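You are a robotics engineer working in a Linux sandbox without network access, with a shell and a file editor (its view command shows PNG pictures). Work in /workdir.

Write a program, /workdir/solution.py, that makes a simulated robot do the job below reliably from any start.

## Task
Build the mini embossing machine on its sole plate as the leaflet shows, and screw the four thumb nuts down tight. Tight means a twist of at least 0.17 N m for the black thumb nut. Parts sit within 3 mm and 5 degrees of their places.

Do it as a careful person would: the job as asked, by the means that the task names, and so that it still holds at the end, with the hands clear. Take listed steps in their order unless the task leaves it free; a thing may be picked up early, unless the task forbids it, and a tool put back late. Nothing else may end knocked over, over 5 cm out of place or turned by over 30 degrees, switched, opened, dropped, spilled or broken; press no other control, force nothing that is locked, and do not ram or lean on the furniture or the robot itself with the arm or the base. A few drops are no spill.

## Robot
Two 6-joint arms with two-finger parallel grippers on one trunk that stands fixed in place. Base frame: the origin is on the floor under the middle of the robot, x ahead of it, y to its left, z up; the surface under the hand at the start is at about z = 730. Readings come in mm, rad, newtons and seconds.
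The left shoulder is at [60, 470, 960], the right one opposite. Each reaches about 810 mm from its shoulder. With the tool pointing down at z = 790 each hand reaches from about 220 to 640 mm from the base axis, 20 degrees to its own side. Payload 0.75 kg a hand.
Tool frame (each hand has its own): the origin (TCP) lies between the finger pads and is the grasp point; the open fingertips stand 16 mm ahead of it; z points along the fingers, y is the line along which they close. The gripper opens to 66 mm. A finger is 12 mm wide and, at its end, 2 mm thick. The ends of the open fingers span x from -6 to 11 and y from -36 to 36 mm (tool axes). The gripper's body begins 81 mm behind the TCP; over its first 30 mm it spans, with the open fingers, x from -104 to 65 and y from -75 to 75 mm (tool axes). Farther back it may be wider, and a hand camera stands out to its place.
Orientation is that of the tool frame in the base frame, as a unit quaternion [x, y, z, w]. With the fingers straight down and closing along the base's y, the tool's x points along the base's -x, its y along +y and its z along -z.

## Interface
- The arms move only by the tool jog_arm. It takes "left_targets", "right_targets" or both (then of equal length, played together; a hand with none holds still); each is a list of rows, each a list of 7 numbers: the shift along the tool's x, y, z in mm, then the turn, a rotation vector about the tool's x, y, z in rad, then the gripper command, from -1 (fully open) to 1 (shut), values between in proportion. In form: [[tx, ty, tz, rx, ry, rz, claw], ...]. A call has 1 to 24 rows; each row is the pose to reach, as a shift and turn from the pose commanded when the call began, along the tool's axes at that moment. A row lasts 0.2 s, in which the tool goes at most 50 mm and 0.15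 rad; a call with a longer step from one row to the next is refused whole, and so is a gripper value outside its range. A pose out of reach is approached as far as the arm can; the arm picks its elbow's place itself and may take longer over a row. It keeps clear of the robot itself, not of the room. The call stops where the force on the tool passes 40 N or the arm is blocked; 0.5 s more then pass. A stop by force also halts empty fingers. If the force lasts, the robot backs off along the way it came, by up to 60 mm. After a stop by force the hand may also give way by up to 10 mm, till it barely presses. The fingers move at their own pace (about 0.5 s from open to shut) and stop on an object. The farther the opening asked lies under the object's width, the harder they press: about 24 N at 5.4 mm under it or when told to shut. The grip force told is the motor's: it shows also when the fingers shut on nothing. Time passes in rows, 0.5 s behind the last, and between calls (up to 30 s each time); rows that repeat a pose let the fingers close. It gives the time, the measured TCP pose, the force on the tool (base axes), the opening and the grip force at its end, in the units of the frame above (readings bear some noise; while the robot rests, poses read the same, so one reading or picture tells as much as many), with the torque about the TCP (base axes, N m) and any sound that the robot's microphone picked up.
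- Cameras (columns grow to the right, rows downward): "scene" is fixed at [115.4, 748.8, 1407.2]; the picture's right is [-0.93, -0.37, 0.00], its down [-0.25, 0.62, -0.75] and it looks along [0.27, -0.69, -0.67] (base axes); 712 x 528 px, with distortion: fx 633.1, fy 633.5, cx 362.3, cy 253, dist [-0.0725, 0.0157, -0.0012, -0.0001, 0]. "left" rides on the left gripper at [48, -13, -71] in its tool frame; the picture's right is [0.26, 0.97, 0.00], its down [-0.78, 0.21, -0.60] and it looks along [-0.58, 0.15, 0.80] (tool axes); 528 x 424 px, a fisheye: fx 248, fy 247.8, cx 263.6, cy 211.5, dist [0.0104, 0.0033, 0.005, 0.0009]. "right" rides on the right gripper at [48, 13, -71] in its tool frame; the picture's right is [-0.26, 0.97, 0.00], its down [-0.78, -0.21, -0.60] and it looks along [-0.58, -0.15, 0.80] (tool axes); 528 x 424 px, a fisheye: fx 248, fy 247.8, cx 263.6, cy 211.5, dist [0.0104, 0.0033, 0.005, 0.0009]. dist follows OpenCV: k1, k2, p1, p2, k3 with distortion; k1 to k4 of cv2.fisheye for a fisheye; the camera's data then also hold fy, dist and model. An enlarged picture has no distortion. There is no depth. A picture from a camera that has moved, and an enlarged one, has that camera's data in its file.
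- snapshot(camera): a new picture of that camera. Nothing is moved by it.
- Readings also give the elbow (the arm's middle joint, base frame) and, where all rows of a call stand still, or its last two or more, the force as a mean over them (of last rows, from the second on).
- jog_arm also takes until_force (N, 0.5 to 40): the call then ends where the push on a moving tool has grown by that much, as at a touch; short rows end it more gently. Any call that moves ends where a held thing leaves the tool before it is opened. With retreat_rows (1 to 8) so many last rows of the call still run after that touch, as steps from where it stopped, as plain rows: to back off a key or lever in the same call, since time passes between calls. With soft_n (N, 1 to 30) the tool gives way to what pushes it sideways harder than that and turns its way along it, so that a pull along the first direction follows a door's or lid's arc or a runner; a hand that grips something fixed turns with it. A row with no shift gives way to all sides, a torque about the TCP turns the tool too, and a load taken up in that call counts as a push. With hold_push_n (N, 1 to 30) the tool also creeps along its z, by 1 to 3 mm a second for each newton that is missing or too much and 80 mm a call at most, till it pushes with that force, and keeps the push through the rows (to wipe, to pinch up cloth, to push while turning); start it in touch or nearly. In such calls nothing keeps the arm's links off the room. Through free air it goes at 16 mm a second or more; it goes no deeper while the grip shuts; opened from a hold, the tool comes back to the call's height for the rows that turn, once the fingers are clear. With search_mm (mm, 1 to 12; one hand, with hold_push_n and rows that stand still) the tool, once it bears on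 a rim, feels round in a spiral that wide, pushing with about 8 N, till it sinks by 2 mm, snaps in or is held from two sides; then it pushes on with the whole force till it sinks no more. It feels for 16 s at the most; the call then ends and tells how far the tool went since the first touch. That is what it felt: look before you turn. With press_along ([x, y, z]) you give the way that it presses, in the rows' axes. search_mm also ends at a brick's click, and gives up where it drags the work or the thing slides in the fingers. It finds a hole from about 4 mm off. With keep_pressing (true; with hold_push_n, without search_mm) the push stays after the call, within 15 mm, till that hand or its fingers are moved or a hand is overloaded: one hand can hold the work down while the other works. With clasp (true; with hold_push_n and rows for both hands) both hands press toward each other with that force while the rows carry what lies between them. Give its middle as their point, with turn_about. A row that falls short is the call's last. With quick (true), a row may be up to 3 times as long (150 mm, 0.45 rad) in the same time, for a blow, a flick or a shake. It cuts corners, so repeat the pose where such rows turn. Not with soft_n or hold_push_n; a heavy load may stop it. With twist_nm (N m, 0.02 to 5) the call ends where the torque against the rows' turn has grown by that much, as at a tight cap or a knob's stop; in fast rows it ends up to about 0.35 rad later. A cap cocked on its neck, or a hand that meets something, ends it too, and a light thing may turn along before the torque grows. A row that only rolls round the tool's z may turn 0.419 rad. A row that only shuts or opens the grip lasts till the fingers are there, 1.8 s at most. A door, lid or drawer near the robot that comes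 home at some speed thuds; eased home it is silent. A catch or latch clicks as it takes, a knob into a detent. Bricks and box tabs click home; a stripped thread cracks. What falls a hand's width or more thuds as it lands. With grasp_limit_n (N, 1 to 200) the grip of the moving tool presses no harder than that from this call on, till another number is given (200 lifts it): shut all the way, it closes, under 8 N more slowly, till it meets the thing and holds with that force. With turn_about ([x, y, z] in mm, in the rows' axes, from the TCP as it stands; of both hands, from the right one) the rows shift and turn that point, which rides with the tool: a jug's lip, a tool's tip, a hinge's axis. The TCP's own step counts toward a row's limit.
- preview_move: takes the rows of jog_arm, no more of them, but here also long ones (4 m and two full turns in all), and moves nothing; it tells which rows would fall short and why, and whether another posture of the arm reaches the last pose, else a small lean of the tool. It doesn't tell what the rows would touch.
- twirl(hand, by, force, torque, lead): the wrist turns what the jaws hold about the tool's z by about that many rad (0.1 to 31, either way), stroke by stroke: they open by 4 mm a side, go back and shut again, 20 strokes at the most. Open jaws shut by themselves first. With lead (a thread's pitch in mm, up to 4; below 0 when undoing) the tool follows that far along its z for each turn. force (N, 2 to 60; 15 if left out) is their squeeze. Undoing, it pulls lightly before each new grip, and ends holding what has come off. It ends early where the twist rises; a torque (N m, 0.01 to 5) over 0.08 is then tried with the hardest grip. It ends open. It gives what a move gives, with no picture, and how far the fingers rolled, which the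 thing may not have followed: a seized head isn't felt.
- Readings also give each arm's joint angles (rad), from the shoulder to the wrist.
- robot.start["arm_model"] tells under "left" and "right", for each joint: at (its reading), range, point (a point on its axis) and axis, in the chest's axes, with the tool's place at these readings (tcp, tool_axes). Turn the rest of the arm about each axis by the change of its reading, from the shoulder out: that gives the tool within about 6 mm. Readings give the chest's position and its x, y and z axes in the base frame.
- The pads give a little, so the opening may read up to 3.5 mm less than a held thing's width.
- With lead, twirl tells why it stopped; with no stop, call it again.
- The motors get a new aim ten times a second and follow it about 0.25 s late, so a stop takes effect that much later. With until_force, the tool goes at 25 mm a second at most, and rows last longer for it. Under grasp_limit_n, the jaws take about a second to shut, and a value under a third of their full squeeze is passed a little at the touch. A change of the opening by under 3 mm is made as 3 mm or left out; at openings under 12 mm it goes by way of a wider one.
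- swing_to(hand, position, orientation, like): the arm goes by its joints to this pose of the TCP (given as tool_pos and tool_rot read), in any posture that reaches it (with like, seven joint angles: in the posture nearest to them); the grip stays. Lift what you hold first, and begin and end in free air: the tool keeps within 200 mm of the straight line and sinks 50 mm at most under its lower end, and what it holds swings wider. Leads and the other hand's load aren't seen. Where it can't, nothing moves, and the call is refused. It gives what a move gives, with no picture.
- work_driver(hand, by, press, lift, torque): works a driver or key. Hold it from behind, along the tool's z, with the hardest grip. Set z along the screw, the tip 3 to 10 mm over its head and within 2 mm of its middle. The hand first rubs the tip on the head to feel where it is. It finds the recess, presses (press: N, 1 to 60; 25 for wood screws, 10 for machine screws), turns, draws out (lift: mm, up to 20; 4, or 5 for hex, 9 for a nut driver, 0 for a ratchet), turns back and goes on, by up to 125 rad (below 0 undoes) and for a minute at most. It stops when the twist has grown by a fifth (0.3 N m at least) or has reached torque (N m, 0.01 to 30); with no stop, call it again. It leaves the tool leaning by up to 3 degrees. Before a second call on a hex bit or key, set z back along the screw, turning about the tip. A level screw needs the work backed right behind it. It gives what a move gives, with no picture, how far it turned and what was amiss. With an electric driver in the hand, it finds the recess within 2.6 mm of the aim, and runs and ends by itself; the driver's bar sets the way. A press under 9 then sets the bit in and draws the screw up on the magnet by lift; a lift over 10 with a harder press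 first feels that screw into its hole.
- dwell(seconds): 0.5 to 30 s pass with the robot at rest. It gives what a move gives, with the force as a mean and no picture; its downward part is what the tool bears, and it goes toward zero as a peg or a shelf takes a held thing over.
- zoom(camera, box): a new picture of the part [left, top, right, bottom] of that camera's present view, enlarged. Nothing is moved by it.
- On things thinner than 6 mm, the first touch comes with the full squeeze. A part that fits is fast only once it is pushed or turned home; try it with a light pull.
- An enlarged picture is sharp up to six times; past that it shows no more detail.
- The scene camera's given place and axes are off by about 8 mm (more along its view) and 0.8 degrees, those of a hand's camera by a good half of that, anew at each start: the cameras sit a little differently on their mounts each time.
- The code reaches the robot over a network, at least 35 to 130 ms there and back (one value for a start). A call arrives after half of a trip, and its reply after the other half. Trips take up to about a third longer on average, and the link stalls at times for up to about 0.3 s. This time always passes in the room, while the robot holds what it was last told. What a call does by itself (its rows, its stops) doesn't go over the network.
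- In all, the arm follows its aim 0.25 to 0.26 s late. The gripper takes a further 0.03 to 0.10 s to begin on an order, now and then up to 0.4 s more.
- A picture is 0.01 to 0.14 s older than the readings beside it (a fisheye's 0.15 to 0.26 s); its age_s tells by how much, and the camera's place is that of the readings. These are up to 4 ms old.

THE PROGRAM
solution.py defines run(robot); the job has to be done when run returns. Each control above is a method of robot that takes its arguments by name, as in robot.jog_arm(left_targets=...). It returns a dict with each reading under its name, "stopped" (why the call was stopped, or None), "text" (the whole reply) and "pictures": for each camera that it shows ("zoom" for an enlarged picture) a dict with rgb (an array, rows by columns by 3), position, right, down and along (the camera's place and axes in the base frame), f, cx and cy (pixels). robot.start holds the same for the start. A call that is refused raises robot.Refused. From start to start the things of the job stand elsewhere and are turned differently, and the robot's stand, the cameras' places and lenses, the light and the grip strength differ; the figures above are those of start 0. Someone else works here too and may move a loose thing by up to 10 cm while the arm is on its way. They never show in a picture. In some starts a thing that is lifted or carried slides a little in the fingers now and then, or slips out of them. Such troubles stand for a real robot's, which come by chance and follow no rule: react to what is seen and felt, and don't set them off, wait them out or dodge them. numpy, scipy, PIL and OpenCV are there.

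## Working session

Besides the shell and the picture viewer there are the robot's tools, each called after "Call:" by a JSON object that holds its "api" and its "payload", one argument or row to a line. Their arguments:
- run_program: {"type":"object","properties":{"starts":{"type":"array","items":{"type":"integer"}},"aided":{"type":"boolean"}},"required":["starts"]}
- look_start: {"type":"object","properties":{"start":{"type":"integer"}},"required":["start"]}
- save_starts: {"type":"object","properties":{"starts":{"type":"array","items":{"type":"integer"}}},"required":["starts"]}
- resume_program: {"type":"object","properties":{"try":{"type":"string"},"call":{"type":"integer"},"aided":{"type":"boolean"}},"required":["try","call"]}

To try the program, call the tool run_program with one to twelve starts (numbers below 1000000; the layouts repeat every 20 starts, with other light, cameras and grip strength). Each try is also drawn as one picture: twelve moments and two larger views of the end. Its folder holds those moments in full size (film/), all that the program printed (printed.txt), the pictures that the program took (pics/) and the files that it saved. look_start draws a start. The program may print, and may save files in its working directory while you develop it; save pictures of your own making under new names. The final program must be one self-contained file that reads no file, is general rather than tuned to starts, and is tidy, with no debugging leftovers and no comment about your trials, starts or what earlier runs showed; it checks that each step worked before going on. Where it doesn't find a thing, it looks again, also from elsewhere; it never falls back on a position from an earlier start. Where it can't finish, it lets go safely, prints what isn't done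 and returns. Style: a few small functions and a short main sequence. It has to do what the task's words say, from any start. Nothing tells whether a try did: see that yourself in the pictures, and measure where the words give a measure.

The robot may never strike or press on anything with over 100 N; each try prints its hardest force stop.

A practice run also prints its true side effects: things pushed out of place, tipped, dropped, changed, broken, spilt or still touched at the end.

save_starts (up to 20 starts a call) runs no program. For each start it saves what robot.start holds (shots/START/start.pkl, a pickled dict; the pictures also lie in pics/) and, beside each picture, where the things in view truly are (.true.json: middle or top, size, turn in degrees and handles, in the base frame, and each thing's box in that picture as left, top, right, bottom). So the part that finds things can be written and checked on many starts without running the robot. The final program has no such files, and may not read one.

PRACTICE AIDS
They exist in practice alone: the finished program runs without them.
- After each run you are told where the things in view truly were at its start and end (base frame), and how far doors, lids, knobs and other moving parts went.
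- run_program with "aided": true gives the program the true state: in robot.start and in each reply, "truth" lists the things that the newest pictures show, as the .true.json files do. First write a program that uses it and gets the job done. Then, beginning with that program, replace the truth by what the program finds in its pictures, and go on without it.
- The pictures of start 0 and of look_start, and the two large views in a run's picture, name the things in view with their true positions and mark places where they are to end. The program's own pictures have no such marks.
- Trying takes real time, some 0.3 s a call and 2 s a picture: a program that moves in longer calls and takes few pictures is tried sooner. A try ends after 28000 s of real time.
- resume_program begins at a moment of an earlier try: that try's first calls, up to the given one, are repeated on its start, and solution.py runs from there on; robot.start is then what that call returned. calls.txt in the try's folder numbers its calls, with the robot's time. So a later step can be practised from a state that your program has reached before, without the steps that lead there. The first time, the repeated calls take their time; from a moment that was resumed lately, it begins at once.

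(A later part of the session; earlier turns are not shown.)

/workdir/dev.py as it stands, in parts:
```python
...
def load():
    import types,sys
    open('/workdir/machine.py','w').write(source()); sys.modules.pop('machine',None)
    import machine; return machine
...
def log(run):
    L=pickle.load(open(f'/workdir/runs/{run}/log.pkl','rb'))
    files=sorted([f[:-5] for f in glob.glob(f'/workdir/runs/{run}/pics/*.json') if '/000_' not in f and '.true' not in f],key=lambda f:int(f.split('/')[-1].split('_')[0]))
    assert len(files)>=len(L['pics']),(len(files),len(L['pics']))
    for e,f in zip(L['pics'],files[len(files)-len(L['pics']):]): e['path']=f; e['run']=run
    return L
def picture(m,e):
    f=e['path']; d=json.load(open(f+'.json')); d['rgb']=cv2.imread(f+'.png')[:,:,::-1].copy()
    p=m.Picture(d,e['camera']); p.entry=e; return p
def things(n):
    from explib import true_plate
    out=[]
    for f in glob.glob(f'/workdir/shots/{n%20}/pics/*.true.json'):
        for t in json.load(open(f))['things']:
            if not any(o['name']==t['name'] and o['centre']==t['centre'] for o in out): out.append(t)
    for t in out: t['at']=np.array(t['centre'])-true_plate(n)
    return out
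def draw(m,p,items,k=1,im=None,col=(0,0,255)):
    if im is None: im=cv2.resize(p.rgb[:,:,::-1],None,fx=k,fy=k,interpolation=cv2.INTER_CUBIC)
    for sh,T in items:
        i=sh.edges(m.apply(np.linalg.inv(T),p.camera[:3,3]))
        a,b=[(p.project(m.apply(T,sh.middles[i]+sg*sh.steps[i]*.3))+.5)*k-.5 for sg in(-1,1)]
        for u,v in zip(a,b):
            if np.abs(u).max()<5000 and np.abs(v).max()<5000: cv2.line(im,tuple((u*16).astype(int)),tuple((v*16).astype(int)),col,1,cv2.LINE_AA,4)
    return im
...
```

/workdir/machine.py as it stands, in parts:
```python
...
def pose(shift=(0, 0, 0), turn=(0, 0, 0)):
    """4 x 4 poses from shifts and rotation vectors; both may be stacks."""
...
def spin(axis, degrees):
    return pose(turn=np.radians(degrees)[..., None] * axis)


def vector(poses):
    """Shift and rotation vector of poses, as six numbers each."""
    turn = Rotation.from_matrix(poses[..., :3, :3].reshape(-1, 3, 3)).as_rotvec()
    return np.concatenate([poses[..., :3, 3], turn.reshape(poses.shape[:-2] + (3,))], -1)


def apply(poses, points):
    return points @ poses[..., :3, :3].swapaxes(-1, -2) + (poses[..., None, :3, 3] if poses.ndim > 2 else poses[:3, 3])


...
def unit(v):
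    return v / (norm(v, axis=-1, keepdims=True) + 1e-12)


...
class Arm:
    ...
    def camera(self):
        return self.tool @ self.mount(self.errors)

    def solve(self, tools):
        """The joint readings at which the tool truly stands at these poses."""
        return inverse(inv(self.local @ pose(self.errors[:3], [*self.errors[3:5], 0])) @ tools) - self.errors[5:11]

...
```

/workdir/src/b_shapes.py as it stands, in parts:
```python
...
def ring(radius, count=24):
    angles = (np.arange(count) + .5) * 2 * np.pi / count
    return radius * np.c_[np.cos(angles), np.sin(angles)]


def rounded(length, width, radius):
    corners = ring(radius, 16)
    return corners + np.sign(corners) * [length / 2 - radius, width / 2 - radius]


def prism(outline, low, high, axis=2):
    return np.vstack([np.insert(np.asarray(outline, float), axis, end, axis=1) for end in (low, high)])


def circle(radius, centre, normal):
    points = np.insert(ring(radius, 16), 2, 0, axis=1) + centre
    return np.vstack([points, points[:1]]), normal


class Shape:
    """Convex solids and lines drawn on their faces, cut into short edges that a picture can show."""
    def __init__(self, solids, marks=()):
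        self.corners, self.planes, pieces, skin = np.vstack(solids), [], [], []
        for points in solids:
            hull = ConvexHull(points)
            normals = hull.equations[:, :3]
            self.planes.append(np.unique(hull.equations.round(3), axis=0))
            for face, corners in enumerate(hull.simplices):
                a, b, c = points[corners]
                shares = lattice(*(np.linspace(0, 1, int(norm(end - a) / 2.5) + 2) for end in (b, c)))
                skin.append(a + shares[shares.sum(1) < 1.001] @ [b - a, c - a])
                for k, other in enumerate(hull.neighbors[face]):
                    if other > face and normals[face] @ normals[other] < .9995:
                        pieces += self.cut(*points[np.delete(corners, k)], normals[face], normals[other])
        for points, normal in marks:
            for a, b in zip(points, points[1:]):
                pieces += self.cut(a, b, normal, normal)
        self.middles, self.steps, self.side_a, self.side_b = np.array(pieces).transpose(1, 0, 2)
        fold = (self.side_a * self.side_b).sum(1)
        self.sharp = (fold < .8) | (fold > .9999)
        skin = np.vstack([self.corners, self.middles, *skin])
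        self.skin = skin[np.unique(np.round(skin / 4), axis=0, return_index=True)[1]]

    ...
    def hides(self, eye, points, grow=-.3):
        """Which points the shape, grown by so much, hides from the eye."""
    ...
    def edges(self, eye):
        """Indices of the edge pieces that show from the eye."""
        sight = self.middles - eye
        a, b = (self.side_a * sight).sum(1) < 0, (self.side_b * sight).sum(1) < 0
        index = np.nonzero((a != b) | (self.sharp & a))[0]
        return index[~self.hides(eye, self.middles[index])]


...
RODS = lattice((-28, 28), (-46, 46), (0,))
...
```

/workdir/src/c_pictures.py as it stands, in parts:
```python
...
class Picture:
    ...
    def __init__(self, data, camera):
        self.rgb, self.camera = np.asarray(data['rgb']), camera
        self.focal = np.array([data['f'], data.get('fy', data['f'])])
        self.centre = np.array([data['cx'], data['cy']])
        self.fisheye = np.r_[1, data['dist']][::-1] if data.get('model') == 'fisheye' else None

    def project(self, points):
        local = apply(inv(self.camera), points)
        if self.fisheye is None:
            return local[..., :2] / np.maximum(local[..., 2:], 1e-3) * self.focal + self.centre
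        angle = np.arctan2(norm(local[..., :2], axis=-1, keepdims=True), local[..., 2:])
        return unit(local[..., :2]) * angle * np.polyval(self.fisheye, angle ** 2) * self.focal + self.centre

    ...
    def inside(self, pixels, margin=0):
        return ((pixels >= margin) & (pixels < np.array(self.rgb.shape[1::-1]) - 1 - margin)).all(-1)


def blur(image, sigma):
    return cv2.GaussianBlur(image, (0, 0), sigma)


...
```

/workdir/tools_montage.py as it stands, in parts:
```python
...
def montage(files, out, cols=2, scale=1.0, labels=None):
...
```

```bash
cd /workdir && cat src/d_arm.py src/e_finding.py dev.py solution.py
```

```text
# ---------------------------------------------------------------- the arms

UPPER_ARM, FOREARM, HAND = 305.9, 300, 200
LIMITS = np.array([[-2.9, .18, .27, -2.95, .3, -2.95], [2.9, 2.6, 2.6, 2.95, 2.1, 2.95]])
OPEN = 66
TIP = np.array([2, 0, 16])
SAFE_HEIGHT = 138
HAND_BOXES = np.array([[[-21, -76, -103], [21, 76, -76]], [[-34, -45, -230], [34, 45, -96]],
                       [[36, -32, -130], [73, 32, -64]], [[0, -32, -140], [73, 32, -94]],
                       [[-111, -26, -140], [0, 26, -97]]], np.float32)
# Spread of the calibration's numbers: shoulder place and tilt, joint offsets, camera mount.
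SPREAD = np.r_[100, 100, 8, .005, .005, .02, .012, .012, .04, .04, .04, 4, 4, 7, .008, .008, .008]


def forward(joints):
    """Tool poses, from the shoulder, for azimuth, elevation, elbow bend and the wrist's roll, pitch and roll."""
    out = np.eye(4)
    for k, (axis, length) in enumerate(zip((Z, -Y, Y, X, Y, X), (0, UPPER_ARM, FOREARM, 0, HAND, 0))):
        out = out @ pose(turn=joints[..., k, None] * axis) @ pose(length * X)
    return out @ spin(Y, 90)


def inverse(tools):
    x, y, z, place = (tools[..., :3, k] for k in range(4))
    wrist = place - HAND * z
    azimuth = np.arctan2(wrist[..., 1], wrist[..., 0])
    bend = np.arccos(np.clip(((wrist ** 2).sum(-1) - UPPER_ARM ** 2 - FOREARM ** 2) / (2 * UPPER_ARM * FOREARM), -1, 1))
    elevation = (np.arctan2(wrist[..., 2], norm(wrist[..., :2], axis=-1))
                 + np.arctan2(FOREARM * np.sin(bend), UPPER_ARM + FOREARM * np.cos(bend)))
    rise = elevation - bend
    fore = np.stack([np.cos(rise) * np.cos(azimuth), np.cos(rise) * np.sin(azimuth), np.sin(rise)], -1)
    side = np.stack([-np.sin(azimuth), np.cos(azimuth), 0 * azimuth], -1)
    return np.stack([azimuth, elevation, bend, np.arctan2((z * side).sum(-1), (z * np.cross(side, fore)).sum(-1)),
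                     np.arccos(np.clip((z * fore).sum(-1), -1, 1)),
                     np.arctan2((y * fore).sum(-1), -(x * fore).sum(-1))], -1)


def finger(opening, sign, length=70):
    """Corners of a finger, in the tool's frame."""
    return np.array([[TIP[0] + x * (4.5 + .35 * back), sign * (opening / 2 + y), TIP[2] - back]
                     for back in (0, length) for x in (-1, 1) for y in (.115 * back, min(2 + .49 * back, 28.5))])


def hand_corners(opening):
    return np.vstack([finger(opening, -1), finger(opening, 1), *(lattice(*box.T) for box in HAND_BOXES)])


class Arm:
    """One arm with its camera. It takes and gives true poses in the world."""

    def __init__(self, robot, side):
        self.robot, self.side, start = robot, side, robot.start
        self.shoulder = np.add(start['chest position'], start['arm_model'][side]['point'][1])
        self.expected = np.r_[self.shoulder - (450, 0, 730 - TABLE), np.zeros(14)]
        self.errors, self.local, self.fixes = self.expected.copy(), np.eye(4), []
        self.opening, self.load = OPEN, np.zeros((0, 3))
        self.update(start)
        data = start['pictures'][side]
        camera = pose(data['position'] - self.shoulder,
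                      Rotation.from_matrix(np.array([data['right'], data['down'], data['along']]).T).as_rotvec())
        self.given_mount = inv(self.read) @ camera
        self.lens = Picture(data, self.camera)

    def update(self, reply):
        def reading(name):
            return np.array(reply[f'{self.side}_{name}'], float)
        self.read = pose(reading('tool_pos') - self.shoulder, Rotation.from_quat(reading('tool_rot')).as_rotvec())
        self.joints, self.width = inverse(self.read), float(reading('width'))
        self.force, self.moment, self.stopped = reading('wrist_force'), reading('moment'), reply['stopped']

    def model(self, joints, errors):
        return pose(errors[:3], [*errors[3:5], 0]) @ forward(joints + errors[5:11])

    def mount(self, errors):
        return self.given_mount @ pose(errors[11:14], errors[14:])

    @property
    def tool(self):
        return self.local @ self.model(self.joints, self.errors)

    @property
    def camera(self):
        return self.tool @ self.mount(self.errors)

    def solve(self, tools):
        """The joint readings at which the tool truly stands at these poses."""
        return inverse(inv(self.local @ pose(self.errors[:3], [*self.errors[3:5], 0])) @ tools) - self.errors[5:11]

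    def slack(self, tools):
        """How far (rad) these poses are inside the joints' limits."""
        joints = self.solve(tools)
        return np.minimum(joints - LIMITS[0], LIMITS[1] - joints).min(-1)

    def calibrate(self, afresh=False):
        """Fits the arm's errors to all camera poses that the grid gave. The first of them tells which cell is which."""
        joints, seen = map(np.array, zip(*self.fixes))

        def misfit(errors, spread):
            cameras = self.model(joints, errors) @ self.mount(errors)
            shift = seen[:, :3, 3] - cameras[:, :3, 3]
            shift[1:, :2] = wrap(shift[1:, :2])
            shift[1:, :2] /= spread
            return np.r_[shift.ravel() / .5, vector(inv(cameras) @ seen)[:, 3:].ravel() / .0025,
                         (errors - self.expected) / SPREAD]
        for spread in (1e3, 10, 3, 1) if afresh else (1,):
            self.errors = least_squares(misfit, self.errors, x_scale=SPREAD, args=(spread,), max_nfev=25 if afresh else 4,
                                        loss='soft_l1' if spread > 10 else 'cauchy', f_scale=2).x

    def snapshot(self):
        return Picture(self.robot.snapshot(camera=self.side)['pictures'][self.side], self.camera)

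    def look(self):
        """Takes a picture and lets the grid in it correct where the arm believes it is."""
        picture = self.snapshot()
        if fit_grid(picture, rough=False) or fit_grid(picture, rough=True):
            if gap(picture.camera, self.camera)[0] < 6:
                self.fixes.append((self.joints, picture.camera))
                self.calibrate()
                self.local = picture.camera @ inv(self.model(self.joints, self.errors) @ self.mount(self.errors))
        picture.camera = self.lens.camera = self.camera
        return picture

    def zoom(self, point, span):
        """An enlarged picture of so many mm around a point."""
        self.lens.camera = self.camera
        half = np.clip(self.lens.focal[0] * span / 2 / norm(point - self.camera[:3, 3]), 36, 170)
        middle = np.clip(self.lens.project(point), half, np.array(self.lens.rgb.shape[1::-1]) - half)
        box = [int(v) for v in np.r_[middle, middle].round() + int(half) * np.array([-1, -1, 1, 1])]
        return Picture(self.robot.zoom(camera=self.side, box=box)['pictures']['zoom'], self.camera)

    def jog(self, rows, **options):
        claw = 1 - 2 * self.opening / OPEN
        targets = [[*map(float, row), float(claw)] for row in rows]
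        self.update(self.robot.jog_arm(**{f'{self.side}_targets': targets}, **options))

    def follow(self, path, pace=40, **options):
        """Drives through closely spaced joint readings, at most so many mm a row. False if it was stopped."""
        ahead = forward(path)
        for _ in range(20):
            steps, rows = vector(inv(self.read) @ ahead), [np.zeros(6)]
            while len(steps) and len(rows) < 24 and norm(rows[-1][3:]) < 2.7:
                sizes = np.maximum(norm((steps - rows[-1])[:, :3], axis=1) / pace, norm((steps - rows[-1])[:, 3:], axis=1) / .14)
                count = np.r_[sizes > 1, True].argmax()
                rows.append(steps[count - 1] if count else rows[-1] + (steps[0] - rows[-1]) / sizes[0])
                steps, ahead = steps[count:], ahead[count:]
            self.jog(rows[1:] + rows[-1:], **options)
            if self.stopped or not len(ahead):
                break
        return not self.stopped

    def move(self, tool, **options):
        """A straight move."""
        return self.follow(self.solve(line(self.tool, tool)), **options)

    def settle(self, tool, within=.6, tries=5):
        """Corrects the pose till the soft joints have brought the tool there."""
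        for _ in range(tries):
            distance, angle = gap(self.tool, tool)
            if max(distance, angle * .7) < within or not self.move(tool, pace=25):
                break
        return not self.stopped

    def lowest(self, tools):
        return apply(tools, np.vstack([hand_corners(OPEN), self.load]))[..., 2].min(-1)

    def raised(self, tool):
        """The pose lifted over everything on the table, and drawn in where the arm needs that."""
        lifted = pose(Z * max(SAFE_HEIGHT - self.lowest(tool), 0)) @ tool
        inward = unit((self.errors[:3] - tool[:3, 3] + HAND * tool[:3, 2]) * [1, 1, 0])
        choices = pose(np.arange(0, 100, 5)[:, None] * inward) @ lifted
        return choices[(self.solve(choices)[:, 2] > LIMITS[0, 2]).argmax()]

    def travel(self, tool):
        """Goes up, over and down to a pose."""
        start, end = self.raised(self.tool), self.raised(tool)
        shares = np.linspace(0, 1, 300)[:, None]
        for hump in np.arange(0, .8, .04):
            over = self.solve(start) * (1 - shares) + self.solve(end) * shares
            over[:, 1:3] += hump * np.sin(np.pi * shares) ** .7 * [1, .6]
            if self.lowest(self.model(over[::6], self.errors)).min() > SAFE_HEIGHT - 6:
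                break
        path = np.vstack([self.solve(line(self.tool, start)), over])
        if not (self.follow(path) and (gap(end, tool)[0] < 1 or self.move(tool, pace=30))):
            raise Trouble(f'the {self.side} arm met something on its way')

    def grip(self, opening, **options):
        self.opening = opening
        self.jog(np.zeros((2, 6)), **options)

    def viewpoints(self, point, distance):
        """Poses in reach from which the camera sees a point from above, clear of the fingers, and their slants."""
        ray = self.lens.rays(self.lens.centre - [0, 55])
        aimed = pose(turn=np.cross(ray, Z) / norm(ray[:2]) * np.arccos(ray[2])) @ inv(self.mount(self.errors))
        slants = np.radians(np.vstack([[0, 0], ring(12, 8), ring(24, 8), ring(36, 12)]))
        tools = combos(pose(point, np.c_[slants, 0 * slants[:, 0]]), spin(Z, np.arange(0, 360, 20)),
                       pose(distance * Z, np.pi * X) @ aimed)
        good = (self.slack(tools) > .12) & (self.lowest(tools) > SAFE_HEIGHT - 10)
        return tools[good], np.repeat(norm(slants, axis=1), 18)[good]

    def view(self, point, distance=260, unlike=()):
        """Goes to see a point: steeply and with little travel, or else as unlike some earlier joint readings as may be."""
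        for farther in (0, 30, 60):
            tools, slants = self.viewpoints(np.asarray(point, float), distance + farther)
            if len(tools):
                joints = self.solve(tools)
                cost = 6 * slants + abs(joints - self.joints).max(1)
                for earlier in unlike:
                    cost += 8 * np.exp(-norm((joints - earlier) * [0, 0, 0, 1.5, 1.5, .7], axis=1))
                self.travel(tools[cost.argmin()])
                return True
        return False

    def park(self):
        sign = np.sign(self.shoulder[1])
        home = np.array([-.3 * sign, 1.3, 1.5, 0, 1.2, np.clip(self.joints[5], -2.5, 2.5)])
        if abs(self.joints - home).max() > .15:
            self.travel(self.model(home, self.errors))


# ---------------------------------------------------------------- finding things

def edge_maps(picture):
    """For eight directions, how clearly an edge runs that way at each pixel. Thin bright lines don't count."""
    image = blur(cv2.morphologyEx(blur(np.sqrt(picture.rgb + np.float32(8)), .7), cv2.MORPH_OPEN, np.ones((3, 3))), .8)
    gx, gy = slope(image, 1, 0), slope(image, 0, 1)
    xx, yy, xy = (gx * gx).sum(2), (gy * gy).sum(2), (gx * gy).sum(2)
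    rise = np.array([np.sqrt(abs(xx * s * s - 2 * xy * s * c + yy * c * c))
                     for s, c in zip(np.sin(np.arange(8) * np.pi / 8), np.cos(np.arange(8) * np.pi / 8))])
    return np.tanh(np.maximum(rise - np.roll(rise, 4, 0), 0) / .3)


def find_plate(picture):
    """The grid crossing on which the sole plate stands, if the picture shows it."""
    maps, eye = edge_maps(picture), picture.camera[:3, 3]
    crossings = np.round(eye / GRID) * GRID * [1, 1, 0] + GRID * lattice(range(-10, 11), range(-10, 11), (0,))
    index = PLATE.edges(300 * Z)
    index = index[PLATE.middles[index, 2] < 11]
    pixels, ends = (picture.project(crossings[:, None] + PLATE.middles[index] + k * PLATE.steps[index]) for k in (0, 1))
    bins = np.round(np.arctan2(*(ends - pixels).T[::-1]).T * 8 / np.pi).astype(int) % 8
    seen = picture.inside(pixels)
    u, v = (pixels.round().astype(int) * seen[..., None]).transpose(2, 0, 1)
    scores = (maps[bins, v, u] * seen).mean(1)
    second, best = np.sort(scores)[-2:]
    return crossings[scores.argmax()] if best > .45 and best > 1.25 * second else None


def calibrate(arm):
    """Finds the sole plate, makes it the origin, and learns the arm's errors from a round of views."""
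    sign = np.sign(arm.shoulder[1])
    for spot in ((0, 30), (50, -50), (-50, 110), (60, 60), (-60, -50), (0, 180), (0, -130)):
        if arm.view([spot[0], sign * spot[1], 0], 250):
            picture = arm.snapshot()
            plate = find_plate(picture) if fit_grid(picture, rough=True) else None
            if plate is not None:
                break
    else:
        raise Trouble(f'the {arm.side} camera does not find the sole plate')
    arm.expected[:3] -= plate
    arm.errors = arm.expected.copy()
    arm.fixes = [(arm.joints, pose(-plate) @ picture.camera)]
    for spot in ((-110, 60), (0, 140), (-80, 250), (40, 260), (-110, 150), (-40, 60), (-20, 200), (-100, 220), (0, 100)):
        arm.calibrate(afresh=True)
        if len(arm.fixes) == 7:
            return
        if arm.view([spot[0], sign * spot[1], 0], 250, unlike=[joints for joints, _ in arm.fixes]):
            picture = arm.snapshot()
            if fit_grid(picture, rough=True):
                arm.fixes.append((arm.joints, picture.camera))
    raise Trouble(f'the {arm.side} camera does not see the grid')
import numpy as np,pickle
np.set_printoptions(precision=2,suppress=True,linewidth=200)
import glob
def source(): return ''.join(open(f).read() for f in sorted(glob.glob('/workdir/src/*.py')))
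def load():
    import types,sys
    open('/workdir/machine.py','w').write(source()); sys.modules.pop('machine',None)
    import machine; return machine
class Fake:
    def __init__(s,n): s.start=pickle.load(open(f'/workdir/shots/{n}/start.pkl','rb'))


import json,cv2,os,time,signal,traceback
class Proxy:
    """counts calls, so that logged pictures can be matched with pics/NNN_*.png"""
    def __init__(s,robot): s.r=robot; s.start=robot.start; s.Refused=robot.Refused; s.n=0; s.t=0; s.last=robot.start
    def __getattr__(s,name):
        def f(**kw):
            s.n+=1; out=getattr(s.r,name)(**kw); s.t=out.get('time_s',s.t); s.last=out; return out
        return f
PICS=[]; TAG=['']
def hook(m,robot,seconds):
    def stop(*a): raise SystemExit('watchdog')
    signal.signal(signal.SIGALRM,stop); signal.alarm(seconds)
    P=Proxy(robot)
    for name in ('snapshot','zoom'):
        def wrap(f,name=name):
            def g(arm,*a,**k):
                p=f(arm,*a,**k); p.n=P.n; p.file=f'{P.n:03d}_{"zoom" if name=="zoom" else arm.side}'
                PICS.append(dict(file=p.file,side=arm.side,tag=TAG[0],camera=p.camera,opening=arm.width,tool=arm.tool,joints=arm.joints,ref=__import__('weakref').ref(p))); return p
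            return g
        setattr(m.Arm,name,wrap(getattr(m.Arm,name)))
    look=m.Arm.look
    def look2(arm):
        p=look(arm); PICS[-1].update(camera=p.camera,tool=arm.tool); return p
    m.Arm.look=look2
    return P
def save(**extra): pickle.dump(dict(pics=[{k:v for k,v in p.items() if k!='ref'} for p in PICS],**extra),open('log.pkl','wb'))
def log(run):
    L=pickle.load(open(f'/workdir/runs/{run}/log.pkl','rb'))
    files=sorted([f[:-5] for f in glob.glob(f'/workdir/runs/{run}/pics/*.json') if '/000_' not in f and '.true' not in f],key=lambda f:int(f.split('/')[-1].split('_')[0]))
    assert len(files)>=len(L['pics']),(len(files),len(L['pics']))
    for e,f in zip(L['pics'],files[len(files)-len(L['pics']):]): e['path']=f; e['run']=run
    return L
def picture(m,e):
    f=e['path']; d=json.load(open(f+'.json')); d['rgb']=cv2.imread(f+'.png')[:,:,::-1].copy()
    p=m.Picture(d,e['camera']); p.entry=e; return p
def things(n):
    from explib import true_plate
    out=[]
    for f in glob.glob(f'/workdir/shots/{n%20}/pics/*.true.json'):
        for t in json.load(open(f))['things']:
            if not any(o['name']==t['name'] and o['centre']==t['centre'] for o in out): out.append(t)
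    for t in out: t['at']=np.array(t['centre'])-true_plate(n)
    return out
def draw(m,p,items,k=1,im=None,col=(0,0,255)):
    if im is None: im=cv2.resize(p.rgb[:,:,::-1],None,fx=k,fy=k,interpolation=cv2.INTER_CUBIC)
    for sh,T in items:
        i=sh.edges(m.apply(np.linalg.inv(T),p.camera[:3,3]))
        a,b=[(p.project(m.apply(T,sh.middles[i]+sg*sh.steps[i]*.3))+.5)*k-.5 for sg in(-1,1)]
        for u,v in zip(a,b):
            if np.abs(u).max()<5000 and np.abs(v).max()<5000: cv2.line(im,tuple((u*16).astype(int)),tuple((v*16).astype(int)),col,1,cv2.LINE_AA,4)
    return im
if __name__=='__main__': load()
import sys,os; os.environ['OPENBLAS_NUM_THREADS']='1'; sys.path.insert(0,'/workdir')
import dev,machine as m,numpy as np,time
from explib import start_no
def run(robot):
    robot=dev.hook(m,robot,900); t0=time.time()
    arms=[m.Arm(robot,s) for s in ('left','right')]
    try:
        arms[1].park()
        for a in arms:
            sg=np.sign(a.shoulder[1]); dev.TAG[0]='cal'
            m.calibrate(a); print(a.side,robot.t,a.shoulder-a.errors[:3],np.degrees(a.errors[5:11]),a.errors[11:14])
            for spot in ((-90,90),(60,110),(50,330),(-100,340)):
                if not a.view([spot[0],sg*spot[1],0],270): print('no view',spot); continue
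                dev.TAG[0]='survey'; c=a.camera; p=a.look(); print('  fix',*np.round(m.gap(c,p.camera),2),end='')
                for t in dev.things(start_no()):
                    if 'plate' in t['name'] or 'board' in t['name']: continue
                    if np.linalg.norm(t['at'][:2]-[spot[0],sg*spot[1]])<170:
                        dev.TAG[0]=t['name']; a.zoom(t['at']+np.random.uniform(-10,10,3),150); dev.PICS[-1]['truth']=t
            print(); a.park()
    finally:
        dev.save(arms=[(a.errors,a.expected,a.fixes) for a in arms]); print('real',round(time.time()-t0),'cpu',round(time.process_time()))
```

```bash
cd /workdir && cat explib.py | head -80; cat core0.py; ls shots/1 shots/1/pics; python3 -c "
import dev
for t in dev.things(1): print(t)
"
```

```text
import numpy as np, pickle, time
from scipy.spatial.transform import Rotation as Rot
np.set_printoptions(precision=2,suppress=True,linewidth=200)
def pose(R=np.eye(3),p=(0,0,0)):
    T=np.eye(4);T[:3,:3]=R;T[:3,3]=p;return T
def rot(v): return Rot.from_rotvec(v).as_matrix()
def rv(R): return Rot.from_matrix(R[:3,:3]).as_rotvec()
inv=np.linalg.inv
DOWN=np.diag([-1.,1,-1])
def down(p,yaw=0,pitch=0,roll=0): return pose(rot([0,0,np.radians(yaw)])@DOWN@rot([0,np.radians(pitch),0])@rot([np.radians(roll),0,0]),p)
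LOG=[]
class Arm:
    def __init__(s,robot,side):
        s.robot,s.side=robot,side; s.take(robot.start); s.cmd=s.read.copy(); s.grip=-1
    def take(s,r):
        s.r=r; s.read=pose(Rot.from_quat(r[s.side+'_tool_rot']).as_matrix(),r[s.side+'_tool_pos']); s.q=np.array(r[s.side+'_joint angles']); s.f=np.array(r[s.side+'_wrist_force']); s.width=r[s.side+'_width']; return r
    def rows(s,rows,**kw):
        r=s.take(s.robot.jog_arm(**{s.side+'_targets':[list(map(float,x)) for x in rows]},**kw))
        s.cmd=s.cmd@pose(rot(rows[-1][3:6]),rows[-1][:3])
        if r['stopped']: print('STOP',r['stopped'])
        return r
    def go(s,T,grip=None,step=35,turn=.12,hold=1,**kw):
        if grip is not None: s.grip=grip
        while True:
            D=inv(s.cmd)@T; t,w=D[:3,3],rv(D)
            n=int(max(1,np.ceil(np.linalg.norm(t)/step),np.ceil(np.linalg.norm(w)/turn)))
            m=min(n,24-hold)
            rows=[[*(t*k/n),*(w*k/n),s.grip] for k in range(1,m+1)]
            r=s.rows(rows+rows[-1:]*hold,**kw)
            if m==n or r['stopped']: return r
    def err(s):
        D=inv(s.cmd)@s.read
        return np.r_[s.read[:3,3]-s.cmd[:3,3],np.degrees(s.cmd[:3,:3]@rv(D))]
    def snap(s,tag='',box=None):
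        r=s.robot.snapshot(camera=s.side) if box is None else s.robot.zoom(camera=s.side,box=box)
        p=list(r['pictures'].values())[0]
        LOG.append(dict(tag=tag,side=s.side,pic=p,read=s.read.copy(),cmd=s.cmd.copy(),q=s.q.copy(),width=s.width,box=box,truth=r.get('truth')))
        return p
def dump(): pickle.dump(LOG,open('log.pkl','wb'))
def look(target,dist,yaw,tilt,side):
    """tool pose whose camera axis meets target at dist; tilt=0: tool straight down"""
    T=down([0,0,0],yaw,tilt); sg=1 if side=='right' else -1
    c=np.array([48,13*sg,-71.]); a=np.array([-.58,-.15*sg,.8])
    T[:3,3]=np.array(target)-T[:3,:3]@(c+a*dist); return T

UP,FORE,HAND,BEND=305.9,300.,200.,0.1974
def ik(side,T):
    """joint angles (6) for tool poses T (...,4,4), wrist distance"""
    sg=1 if side=='right' else -1
    R=T[...,:3,:3]; w=T[...,:3,3]-HAND*R[...,2]-[60,-470*sg,960]
    az=np.arctan2(w[...,1],w[...,0]); r=np.hypot(w[...,0],w[...,1]); d=np.linalg.norm(w,axis=-1)
    bend=np.arccos(np.clip((d*d-UP**2-FORE**2)/(2*UP*FORE),-1,1))
    el=np.arctan2(w[...,2],r)+np.arctan2(FORE*np.sin(bend),UP+FORE*np.cos(bend))
    fe=el-bend
    F=np.stack([np.cos(fe)*np.cos(az),np.cos(fe)*np.sin(az),np.sin(fe)],-1); Y=np.stack([-np.sin(az),np.cos(az),0*az],-1); D=np.cross(Y,F)
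    dot=lambda a,b:(a*b).sum(-1)
    z=R[...,2]
    q6=np.arccos(np.clip(dot(z,F),-1,1)); q5=np.arctan2(dot(z,Y),dot(z,D)); q7=np.arctan2(dot(R[...,1],F),-dot(R[...,0],F))
    return np.stack([sg*az,np.pi/2-BEND-el,bend+BEND,sg*q5,q6,sg*q7],-1),d
def q7(q): return [float(x) for x in np.insert(q,2,0)]
def swing(A,T,like=True):
    q,d=ik(A.side,T)
    r=A.take(A.robot.swing_to(hand=A.side,position=T[:3,3].tolist(),orientation=Rot.from_matrix(T[:3,:3]).as_quat().tolist(),**({'like':q7(q)} if like else {})))
    A.cmd=T.copy(); return r

def fk(side,q):
    q=np.asarray(q,float); sg=1 if side=='right' else -1
    def R(ax,a): return Rot.from_rotvec(np.asarray(a)[...,None]*np.eye(3)[ax]).as_matrix()
    A=R(2,sg*q[...,0])@R(1,q[...,1]+BEND-np.pi/2); B=A@R(1,q[...,2]-BEND)
    # forearm frame: x along the forearm, z up
    C=B@R(0,sg*q[...,3])@R(1,q[...,4])@R(0,sg*q[...,5])@np.array([[0,0,1.],[0,1,0],[-1,0,0]])
    T=np.zeros(q.shape[:-1]+(4,4)); T[...,3,3]=1; T[...,:3,:3]=C
    T[...,:3,3]=np.array([60,-470*sg,960.])+UP*A[...,0]+FORE*B[...,0]+HAND*C[...,2]
    return T

def follow(A,poses,**kw):
    """drive through dense read-frame poses, relative to the present reading"""
    poses=list(poses)
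    while poses:
        rows=[np.zeros(6)]; D=inv(A.read)@np.array(poses); V=np.c_[D[:,:3,3],Rot.from_matrix(D[:,:3,:3]).as_rotvec()]
import numpy as np, cv2
from scipy.spatial import ConvexHull
from scipy.spatial.transform import Rotation
from vis0 import Pic,apply,grid_pose
from explib import pose,rot,rv,inv
def unit(v): return v/np.linalg.norm(v,axis=-1,keepdims=True)
def ring(r,n=24): 
    a=(np.arange(n)+.5)*2*np.pi/n; return r*np.c_[np.cos(a),np.sin(a)]
def rounded(a,b,r):
    p=ring(max(r,1e-3),16 if r else 4); return p+np.sign(p)*[a/2-r,b/2-r]
def prism(outline,lo,hi,axis=2,at=(0,0,0)):
    return np.vstack([np.insert(np.asarray(outline,float),axis,h,axis=1) for h in (lo,hi)])+at
class Shape:
    def __init__(s,solids,marks=(),step=4):
        s.planes=[];rows=[];s.solids=solids
        for pts in solids:
            h=ConvexHull(pts); s.planes.append(np.unique(h.equations.round(3),axis=0))
            for f,nb in enumerate(h.neighbors):
                for k,g in enumerate(nb):
                    n,m=h.equations[[f,g],:3]
                    if g>f and n@m<.9995: rows+=s.pieces(*pts[np.delete(h.simplices[f],k)],n,m,step)
        for line,n in marks:
            for a,b in zip(line,line[1:]): rows+=s.pieces(a,b,np.array(n,float),np.array(n,float),step)
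        s.X,s.t,s.n,s.m=np.array(rows).transpose(1,0,2)
        c=(s.n*s.m).sum(1); s.sharp=(c<.8)|(c>.9999)
    @staticmethod
    def pieces(a,b,n,m,step):
        k=int(np.linalg.norm(b-a)/step)+1
        return [(a+(b-a)*(i+.5)/k,(b-a)/k,n,m) for i in range(k)]
    def hides(s,eye,X,grow=-.3):
        out=np.zeros(len(X),bool)
        for P in s.planes:
            a=P[:,:3]@eye+P[:,3]-grow; b=(X-eye)@P[:,:3].T; t=-a/np.where(np.abs(b)<1e-9,1e-9,b)
            out|=np.where(b<0,t,0).max(1)<np.where(b>=0,t,1).min(1).clip(max=1)
        return out
    def edges(s,eye):
        d=s.X-eye; f,g=(s.n*d).sum(1)<0,(s.m*d).sum(1)<0
        i=np.nonzero((f!=g)|(s.sharp&f))[0]
        return i[~s.hides(eye,s.X[i])]
def hole(r,at,n=(0,0,1)):
    p=np.c_[ring(r,16),np.zeros(16)]+at; return np.vstack([p,p[:1]]),n
def draw(p,items,k=1,im=None,col=(0,0,255)):
    if im is None: im=cv2.resize(p.rgb[:,:,::-1],None,fx=k,fy=k,interpolation=cv2.INTER_CUBIC)
    for sh,T in items:
        i=sh.edges(inv(T)[:3,3])
        a,b=[(p.project(apply(T,sh.X[i]+sg*sh.t[i]*.3))+.5)*k-.5 for sg in(-1,1)]
        for u,v in zip(a,b):
            if np.abs(u).max()<5000 and np.abs(v).max()<5000: cv2.line(im,tuple((u*16).astype(int)),tuple((v*16).astype(int)),col,1,cv2.LINE_AA,4)
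    return im
def measure(p,sh,T,R):
    i=sh.edges(inv(T)[:3,3]); X=apply(T,sh.X[i]); uv=p.project(X)
    t=p.project(apply(T,sh.X[i]+sh.t[i]/2))-uv; L=np.linalg.norm(t,axis=1); t=t/L[:,None]; n=t[:,::-1]*[1,-1]
    h,w=p.rgb.shape[:2]; ok=(uv>R+2).all(1)&(uv<[w-R-3,h-R-3]).all(1)&(X[:,2]>5)&(L>.4)
    i,uv,t,n,L=i[ok],uv[ok],t[ok],n[ok],L[ok]
    if not len(i): return i,uv,n,L
    s=np.arange(-R-2,R+3)
    g=(uv[:,None,None]+n[:,None,None]*s[None,:,None,None]+(t*np.minimum(L,6)[:,None])[:,None,None]*np.linspace(-.8,.8,5)[None,None,:,None]).astype(np.float32)
    if not hasattr(p,'img'): p.img=np.sqrt(p.rgb.astype(np.float32)+8)
    v=cv2.remap(p.img,g[...,0].reshape(len(i),-1),g[...,1].reshape(len(i),-1),cv2.INTER_LINEAR).reshape(len(i),len(s),5,3).mean(2)
    m=np.linalg.norm(v[:,2:]-v[:,:-2],axis=2)
    c=m[:,1:-1]; pk=(c>m[:,:-2])&(c>=m[:,2:])&(c>.35)
    off=s[2:-2]+.5*(m[:,:-2]-m[:,2:])/np.minimum(m[:,:-2]-2*c+m[:,2:],-1e-6)*pk
    sc=pk*np.sqrt(c)*np.exp(-.5*(off/(R*.6))**2); j=sc.argmax(1); a=np.arange(len(i)); ok=sc[a,j]>0
    return i[ok],(uv+n*off[a,j][:,None])[ok],n[ok],np.minimum(L,6)[ok]*np.minimum(c[a,j],1.5)[ok]
def fit_params(make,x0,sd,views,Rs=(12,8,6,4,3,3,2,2)):
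    """make(x)-> shape, [T per view]; joint fit of shape numbers and poses"""
    x=np.array(x0,float); sd=np.array(sd,float)
    for R in Rs:
        sh,Ts=make(x); obs=[measure(p,sh,T,R) for p,T in zip(views,Ts)]
        def res(x,base=sh):
            s2,Ts=make(x); out=[]
            for p,T,(i,uv,n,w) in zip(views,Ts,obs):
                X=base.X[i]+shift(base,s2,i); out.append(((p.project(apply(T,X))-uv)*n).sum(1))
            return np.concatenate(out)
        r=res(x); w0=np.concatenate([o[3] for o in obs])/6
        J=np.stack([(res(x+np.eye(len(x))[k]*sd[k]*1e-2)-r)/(sd[k]*1e-2) for k in range(len(x))],1)
        dx=np.zeros(len(x))
        for _ in range(8):
            e=r+J@dx; w=w0/(1+(e/(R/3))**2)**2
            H=J.T@(J*w[:,None])+np.diag(1/sd**2); dx-=np.linalg.solve(H,J.T@(w*e)+(x+dx-x0)/sd**2)
        x=x+dx
    return x,np.sqrt(np.diag(inv(H))),np.sqrt((w*e*e).sum()/w.sum()),w.sum()
def shift(a,b,i):
    from scipy.spatial import cKDTree
    j=cKDTree(b.X).query(a.X[i])[1]; d=b.X[j]-a.X[i]
    return d*(np.linalg.norm(d,axis=1)<.3)[:,None]
def twist(x): return pose(rot(x[3:6]),x[:3])
shots/1:
pics
start.pkl

shots/1/pics:
000_left.json
000_left.png
000_left.true.json
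000_right.json
000_right.png
000_right.true.json
000_scene.json
000_scene.png
000_scene.true.json
{'name': 'teal bearing block', 'centre': [364.0, 160.0, 757.0], 'size': [14.0, 76.0, 20.0], 'yaw': 112.0, 'tilt': 0, 'foot_top_z': [747.0, 767.0], 'box': [368, 326, 406, 337], 'at': array([-151.,  155.,   10.])}
{'name': 'teal bearing block', 'centre': [627.0, 9.0, 757.0], 'size': [14.0, 76.0, 20.0], 'yaw': 166.0, 'tilt': 0, 'foot_top_z': [747.0, 767.0], 'box': [283, 221, 308, 251], 'at': array([112.,   4.,  10.])}
{'name': 'cream bearing block', 'centre': [590.0, 85.0, 768.0], 'size': [14.0, 76.0, 42.0], 'yaw': 96.0, 'tilt': 0, 'foot_top_z': [747.0, 789.0], 'box': [279, 255, 316, 277], 'at': array([75., 80., 21.])}
{'name': 'cream bearing block', 'centre': [492.0, 221.0, 768.0], 'size': [14.0, 76.0, 42.0], 'yaw': -51.0, 'tilt': 0, 'foot_top_z': [747.0, 789.0], 'box': [296, 322, 335, 348], 'at': array([-23., 216.,  21.])}
{'name': 'orange bearing block', 'centre': [516.0, 375.0, 756.0], 'size': [14.0, 76.0, 24.0], 'yaw': -1.0, 'tilt': 23, 'foot_top_z': [730.0, 782.0], 'box': [262, 383, 285, 423], 'at': array([  1., 370.,   9.])}
{'name': 'orange bearing block', 'centre': [418.0, 283.0, 759.0], 'size': [14.0, 76.0, 24.0], 'yaw': 89.0, 'tilt': 0, 'foot_top_z': [747.0, 771.0], 'box': [321, 365, 359, 388], 'at': array([-97., 278.,  12.])}
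{'name': 'plain steel roller', 'centre': [606.0, -245.0, 769.0], 'size': [108.0, 22.0, 22.0], 'yaw': -90.0, 'tilt': 9, 'foot_top_z': [756.0, 782.0], 'box': [337, 136, 356, 170], 'at': array([  91., -250.,   22.])}
{'name': 'roller with crank', 'centre': [535.0, -261.0, 780.0], 'size': [140.0, 22.0, 55.0], 'yaw': -90.0, 'tilt': 0, 'foot_top_z': [753.0, 808.0], 'box': [365, 131, 388, 170], 'at': array([  20., -266.,   33.])}
{'name': 'cream feed bed', 'centre': [631.0, 280.0, 762.0], 'size': [58.0, 56.0, 30.0], 'yaw': 7.0, 'tilt': 0, 'foot_top_z': [747.0, 777.0], 'box': [220, 321, 259, 355], 'at': array([116., 275.,  15.])}
{'name': 'cream feed bed', 'centre': [407.0, 397.0, 753.0], 'size': [58.0, 56.0, 30.0], 'yaw': -3.0, 'tilt': 28, 'foot_top_z': [727.0, 779.0], 'box': [302, 413, 344, 455], 'at': array([-108.,  392.,    6.])}
{'name': 'teal machine hood', 'centre': [415.0, -170.0, 768.0], 'size': [106.0, 76.0, 24.0], 'yaw': -90.0, 'tilt': 0, 'foot_top_z': [756.0, 780.0], 'box': [395, 179, 436, 218], 'at': array([-100., -175.,   21.])}
{'name': 'black thumb nut', 'centre': [495.0, -315.0, 757.0], 'size': [24.0, 24.0, 21.0], 'yaw': -13.0, 'tilt': 0, 'foot_top_z': [747.0, 768.0], 'box': [395, 141, 405, 152], 'at': array([ -20., -320.,   10.])}
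{'name': 'black thumb nut', 'centre': [541.0, -382.0, 742.0], 'size': [24.0, 24.0, 21.0], 'yaw': 155.0, 'tilt': 90, 'foot_top_z': [727.0, 756.0], 'box': [386, 122, 397, 131], 'at': array([  26., -387.,   -5.])}
{'name': 'black thumb nut', 'centre': [490.0, -360.0, 757.0], 'size': [24.0, 24.0, 21.0], 'yaw': 96.0, 'tilt': 0, 'foot_top_z': [747.0, 768.0], 'box': [403, 129, 413, 140], 'at': array([ -25., -365.,   10.])}
{'name': 'black thumb nut', 'centre': [439.0, -412.0, 740.0], 'size': [24.0, 24.0, 21.0], 'yaw': 173.0, 'tilt': 180, 'foot_top_z': [730.0, 751.0], 'box': [428, 125, 438, 137], 'at': array([ -76., -417.,   -7.])}
{'name': 'embossing machine board', 'centre': [490.0, 5.0, 764.0], 'size': [740.0, 320.0, 69.0], 'yaw': -90.0, 'tilt': 0, 'foot_top_z': [730.0, 799.0], 'box': [212, 120, 471, 439], 'at': array([-25.,   0.,  17.])}
```

View /workdir/start0/pics/000_scene.png

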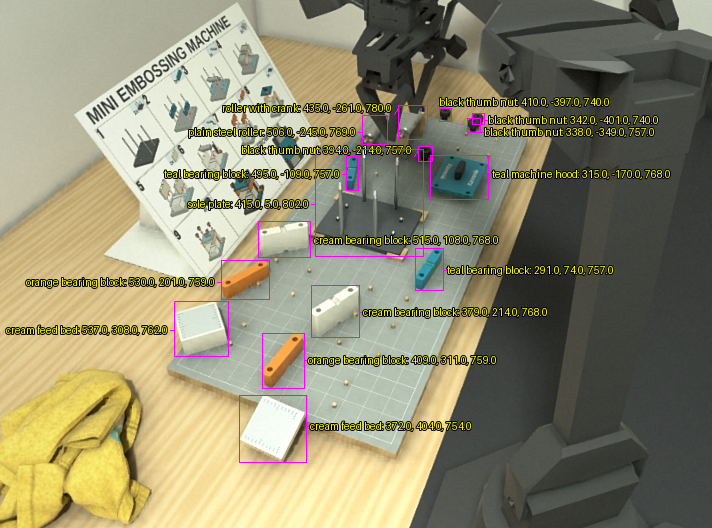

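```bash
cd /workdir && cat >> src/b_shapes.py <<'EOF'


def block(height, grooves):
    """A bearing block: x along it, with grooves at these heights."""
    marks = [circle(3.9, (x, 0, z), Z if z else -Z) for x in (-28, 28) for z in (0, height)]
    for z in grooves:
        up, angles = (Z if z else -Z), np.linspace(0, np.pi, 7)[:, None]
        arc = 4.5 * (np.cos(angles) * X - np.sin(angles) * up) + z * Z
        marks += [(arc + 7 * side, side) for side in (Y, -Y)] + [(end + 7 * np.array([Y, -Y]), up) for end in arc[[0, -1]]]
    return Shape([prism(rounded(76, 14, 4), 0, height)], marks)


def roller(*more):
    return Shape([prism(ring(11), -37, 37, 1), prism(ring(4, 12), -54, 54, 1), *more])


CRANK = (prism(np.vstack([ring(8, 16), ring(8, 16) - [0, 36]]), -62.5, -57, 1), prism(ring(6.5, 12) - [0, 36], -86, -62.5, 1))
BED = Shape([prism([(-29, 0), (21, 0), (29, 22), (29, 27), (26, 30), (-29, 30)], -28, 28, 1)],
            [(np.array([[-26, -25, 30], [23.5, -25, 30], [23.5, 25, 30], [-26, 25, 30], [-26, -25, 30]]), Z)][:0])
HOOD = Shape([prism(rounded(76, 106, 6), 0, 6), prism(rounded(12, 40, 3), 6, 24)], [circle(4, rod + 6 * Z, Z) for rod in RODS])
NUT = Shape([prism(ring(6, 16), 0, 9), np.vstack([prism(ring(11.8, 16), 11, 20), prism(ring(10.6, 16), 9, 21)])],
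            [circle(3.3, (0, 0, 21), Z), circle(3.3, (0, 0, 0), -Z)])
EOF
cat > src/e_finding.py.new <<'EOF'
EOF
rm src/e_finding.py.new
cat > src/f_fitting.py <<'EOF'


def find_edges(picture, shape, place, reach):
    """For the shape's visible edge pieces: where they are, their normals and lengths in the picture,
    and how far off and how clear the best edge within reach (pixels) is."""
    eye = picture.camera[:3, 3]
    index = shape.edges(apply(inv(place), eye))
    points = apply(place, shape.middles[index])
    pixels = picture.project(points)
    along = picture.project(points + shape.steps[index] @ place[:3, :3].T) - pixels
    good = picture.inside(pixels, 4) & (norm(along, axis=1) > .5)
    for other, where in picture.blockers:
        good[good] = ~other.hides(apply(inv(where), eye), apply(inv(where), points[good]), grow=.7)
    if good.sum() < 8:
        return None
    points, pixels, along = points[good], pixels[good], along[good]
    normals, offsets = unit(along)[:, ::-1] * [1, -1], np.arange(-reach - 2, reach + 3)
    spots = (pixels[:, None, None] + normals[:, None, None] * offsets[:, None, None]
             + along[:, None, None] * np.linspace(-.4, .4, 5)[:, None]).astype(np.float32).reshape(len(points), -1, 2)
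    values = cv2.remap(picture.tones, spots, None, cv2.INTER_LINEAR, borderMode=cv2.BORDER_REPLICATE)
    values = values.reshape(len(points), -1, 5, 3).mean(2)
    rise = norm(values[:, 2:] - values[:, :-2], axis=2)
    before, here, after = rise[:, :-2], rise[:, 1:-1], rise[:, 2:]
    peak = (here > before) & (here >= after)
    offsets = offsets[2:-2] + peak * .5 * (before - after) / np.minimum(before - 2 * here + after, -1e-6)
    clear = peak * np.tanh((here / .45) ** 2)
    best = np.arange(len(points)), (clear * here ** .25 * np.exp(-(offsets / reach) ** 2)).argmax(1)
    return points, normals, norm(along, axis=1), offsets[best], clear[best]


def fit(picture, shape, start, spread, reaches=(12, 8, 6, 4, 3, 3)):
    """Moves a shape from its start pose till its edges lie on the picture's. The spread (6 x n) holds the likely
    shifts and turns about the shape's middle, in world axes. Gives the pose and the share of edges borne out."""
    middle, moved, place, score = apply(start, shape.middle), np.zeros(spread.shape[1]), start, 0
    for reach in reaches:
        found = find_edges(picture, shape, place, reach)
        if found is None:
            return start, 0
        points, normals, lengths, offsets, clear = found
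        pixels = picture.project(points)
        slopes = np.stack([((picture.project(points + .1 * axis) - pixels) * normals).sum(1) * 10 for axis in (X, Y, Z)], 1)
        jacobian, step = np.c_[slopes, np.cross(points - apply(place, shape.middle), slopes)] @ spread, 0 * moved
        for _ in range(6):
            errors = offsets - jacobian @ step
            weight = clear * lengths.clip(max=12) / 12 / (1 + (errors / reach * 2.5) ** 2) ** 2 * (3 / reach) ** 2
            step += np.linalg.solve(jacobian.T * weight @ jacobian + np.eye(len(step)), jacobian.T * weight @ errors - moved - step)
        moved += step
        place = pose(middle + spread[:3] @ moved, spread[3:] @ moved) @ pose(-middle) @ start
        score = (clear * np.exp(-(errors / 1.6) ** 2)) @ lengths / lengths.sum()
    return place, score
EOF
python3 - <<'EOF'
import re
p='/workdir/src/b_shapes.py'; s=open(p).read()
s=s.replace("""        self.middles, self.steps, self.side_a""","""        self.middle = (self.corners.min(0) + self.corners.max(0)) / 2
        self.middles, self.steps, self.side_a""")
s=s.replace("""-28, 28, 1)],
            [(np.array([[-26, -25, 30], [23.5, -25, 30], [23.5, 25, 30], [-26, 25, 30], [-26, -25, 30]]), Z)][:0])""","-28, 28, 1)])")
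open(p,'w').write(s)
p='/workdir/src/c_pictures.py'; s=open(p).read()
s=s.replace("""        self.rgb, self.camera = np.asarray(data['rgb']), camera
""","""        self.rgb, self.camera, self.blockers = np.asarray(data['rgb']), camera, []
        self.tones = blur(np.sqrt(self.rgb + np.float32(8)), .8)
""")
open(p,'w').write(s)
EOF
cat > t20.py <<'EOF'
import dev,sys,numpy as np,cv2,glob
from tools_montage import montage
m=dev.load()
S={'teal bearing block':m.block(20,[20]),'cream bearing block':m.block(42,[0,42]),'orange bearing block':m.block(24,[0]),'plain steel roller':m.roller(),'roller with crank':m.roller(*m.CRANK),'cream feed bed':m.BED,'teal machine hood':m.HOOD,'black thumb nut':m.NUT}
ims=[];lab=[]
for run in sys.argv[2:]:
  L=dev.log(run)
  for e in L['pics']:
    t=e.get('truth')
    if not t or sys.argv[1] not in t['name']: continue
    sh=S[t['name']]; p=dev.picture(m,e)
    yaw=t['yaw']+(0 if 'bed' in t['name'] else 90)
    T=m.pose(t['at'])@m.spin(m.Z,yaw)@m.pose(-sh.middle)
    T2,sc=m.fit(p,sh,T,np.diag([3,3,3,.1,.1,.1]))
    print(run,t['name'],t['tilt'],round(sc,2),T2[:3,3],np.degrees(m.vector(T2)[3:]),m.apply(T2,sh.middle)-t['at'])
    ims.append(dev.draw(m,p,[(sh,T2)])); lab.append(f'{run[4:]} {sc:.2f}')
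montage(ims[:6],'tmp/m.png',3,1,lab)
EOF
cat tools_montage.py; python3 t20.py roller 011_start20 011_start22 011_start23
```

```text
import sys, numpy as np, cv2
def montage(files, out, cols=2, scale=1.0, labels=None):
    ims=[cv2.imread(f) if isinstance(f,str) else f for f in files]
    ims=[cv2.resize(i,None,fx=scale,fy=scale,interpolation=cv2.INTER_AREA if scale<1 else cv2.INTER_CUBIC) if scale!=1 else i for i in ims]
    h=max(i.shape[0] for i in ims); w=max(i.shape[1] for i in ims)
    rows=(len(ims)+cols-1)//cols
    M=np.zeros((rows*h,cols*w,3),np.uint8)
    for k,i in enumerate(ims):
        r,c=divmod(k,cols); M[r*h:r*h+i.shape[0],c*w:c*w+i.shape[1]]=i
        lab=labels[k] if labels else (files[k].split('/')[-1] if isinstance(files[k],str) else str(k))
        cv2.putText(M,lab,(c*w+4,r*h+14),0,0.45,(0,255,255),1)
    cv2.imwrite(out,M)
if __name__=='__main__':
    montage(sys.argv[4:],sys.argv[1],int(sys.argv[2]),float(sys.argv[3]))
011_start20 plain steel roller 9 0.72 [  92.13 -250.79   19.07] [-2.48  3.83 -0.77] [ 1.13 -0.79 -2.93]
011_start20 roller with crank 0 0.4 [  21.07 -247.92   51.69] [-0.61  2.14  0.09] [0.48 1.9  2.4 ]
011_start20 plain steel roller 9 0.7 [  92.13 -250.55   21.45] [ 1.85 -1.05  0.36] [ 1.13 -0.55 -0.55]
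011_start20 roller with crank 0 0.81 [  21.36 -249.84   49.15] [ 0.1  -0.23  0.  ] [ 1.43  0.19 -0.35]
011_start20 roller with crank 0 0.36 [  21.94 -249.7    49.24] [-0.09  0.88  0.13] [ 1.72  0.27 -0.2 ]
011_start22 plain steel roller 9 0.72 [  90.96 -250.86   19.77] [-2.21  6.64 -0.77] [-0.04 -0.86 -2.23]
011_start22 roller with crank 0 0.74 [  19.79 -249.89   49.27] [-1.47  1.31  0.24] [-0.51 -0.31  0.22]
011_start22 plain steel roller 9 0.67 [  91.34 -251.38   20.51] [ 2.07 -0.1   0.4 ] [ 0.34 -1.38 -1.49]
011_start22 roller with crank 0 0.81 [  20.47 -250.74   48.53] [-0.09 -0.14  0.02] [ 0.51 -0.76 -0.91]
011_start22 roller with crank 0 0.72 [  21.44 -250.53   49.71] [-0.22  0.86 -0.2 ] [ 1.13 -0.59  0.3 ]
011_start23 plain steel roller 9 0.57 [  91.09 -250.77   19.75] [-2.54  0.6  -0.49] [ 0.09 -0.77 -2.25]
011_start23 roller with crank 0 0.72 [  19.92 -249.53   49.75] [-1.39 -1.02  0.19] [0.26 0.08 0.68]
011_start23 plain steel roller 9 0.66 [  90.86 -251.01   20.74] [2.22 0.77 0.49] [-0.14 -1.01 -1.26]
011_start23 roller with crank 0 0.78 [  19.94 -250.37   48.69] [-0.23 -0.12  0.05] [-0.01 -0.44 -0.72]
011_start23 roller with crank 0 0.68 [  20.75 -250.39   49.49] [-0.28  0.65 -0.12] [ 0.53 -0.47  0.1 ]
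```

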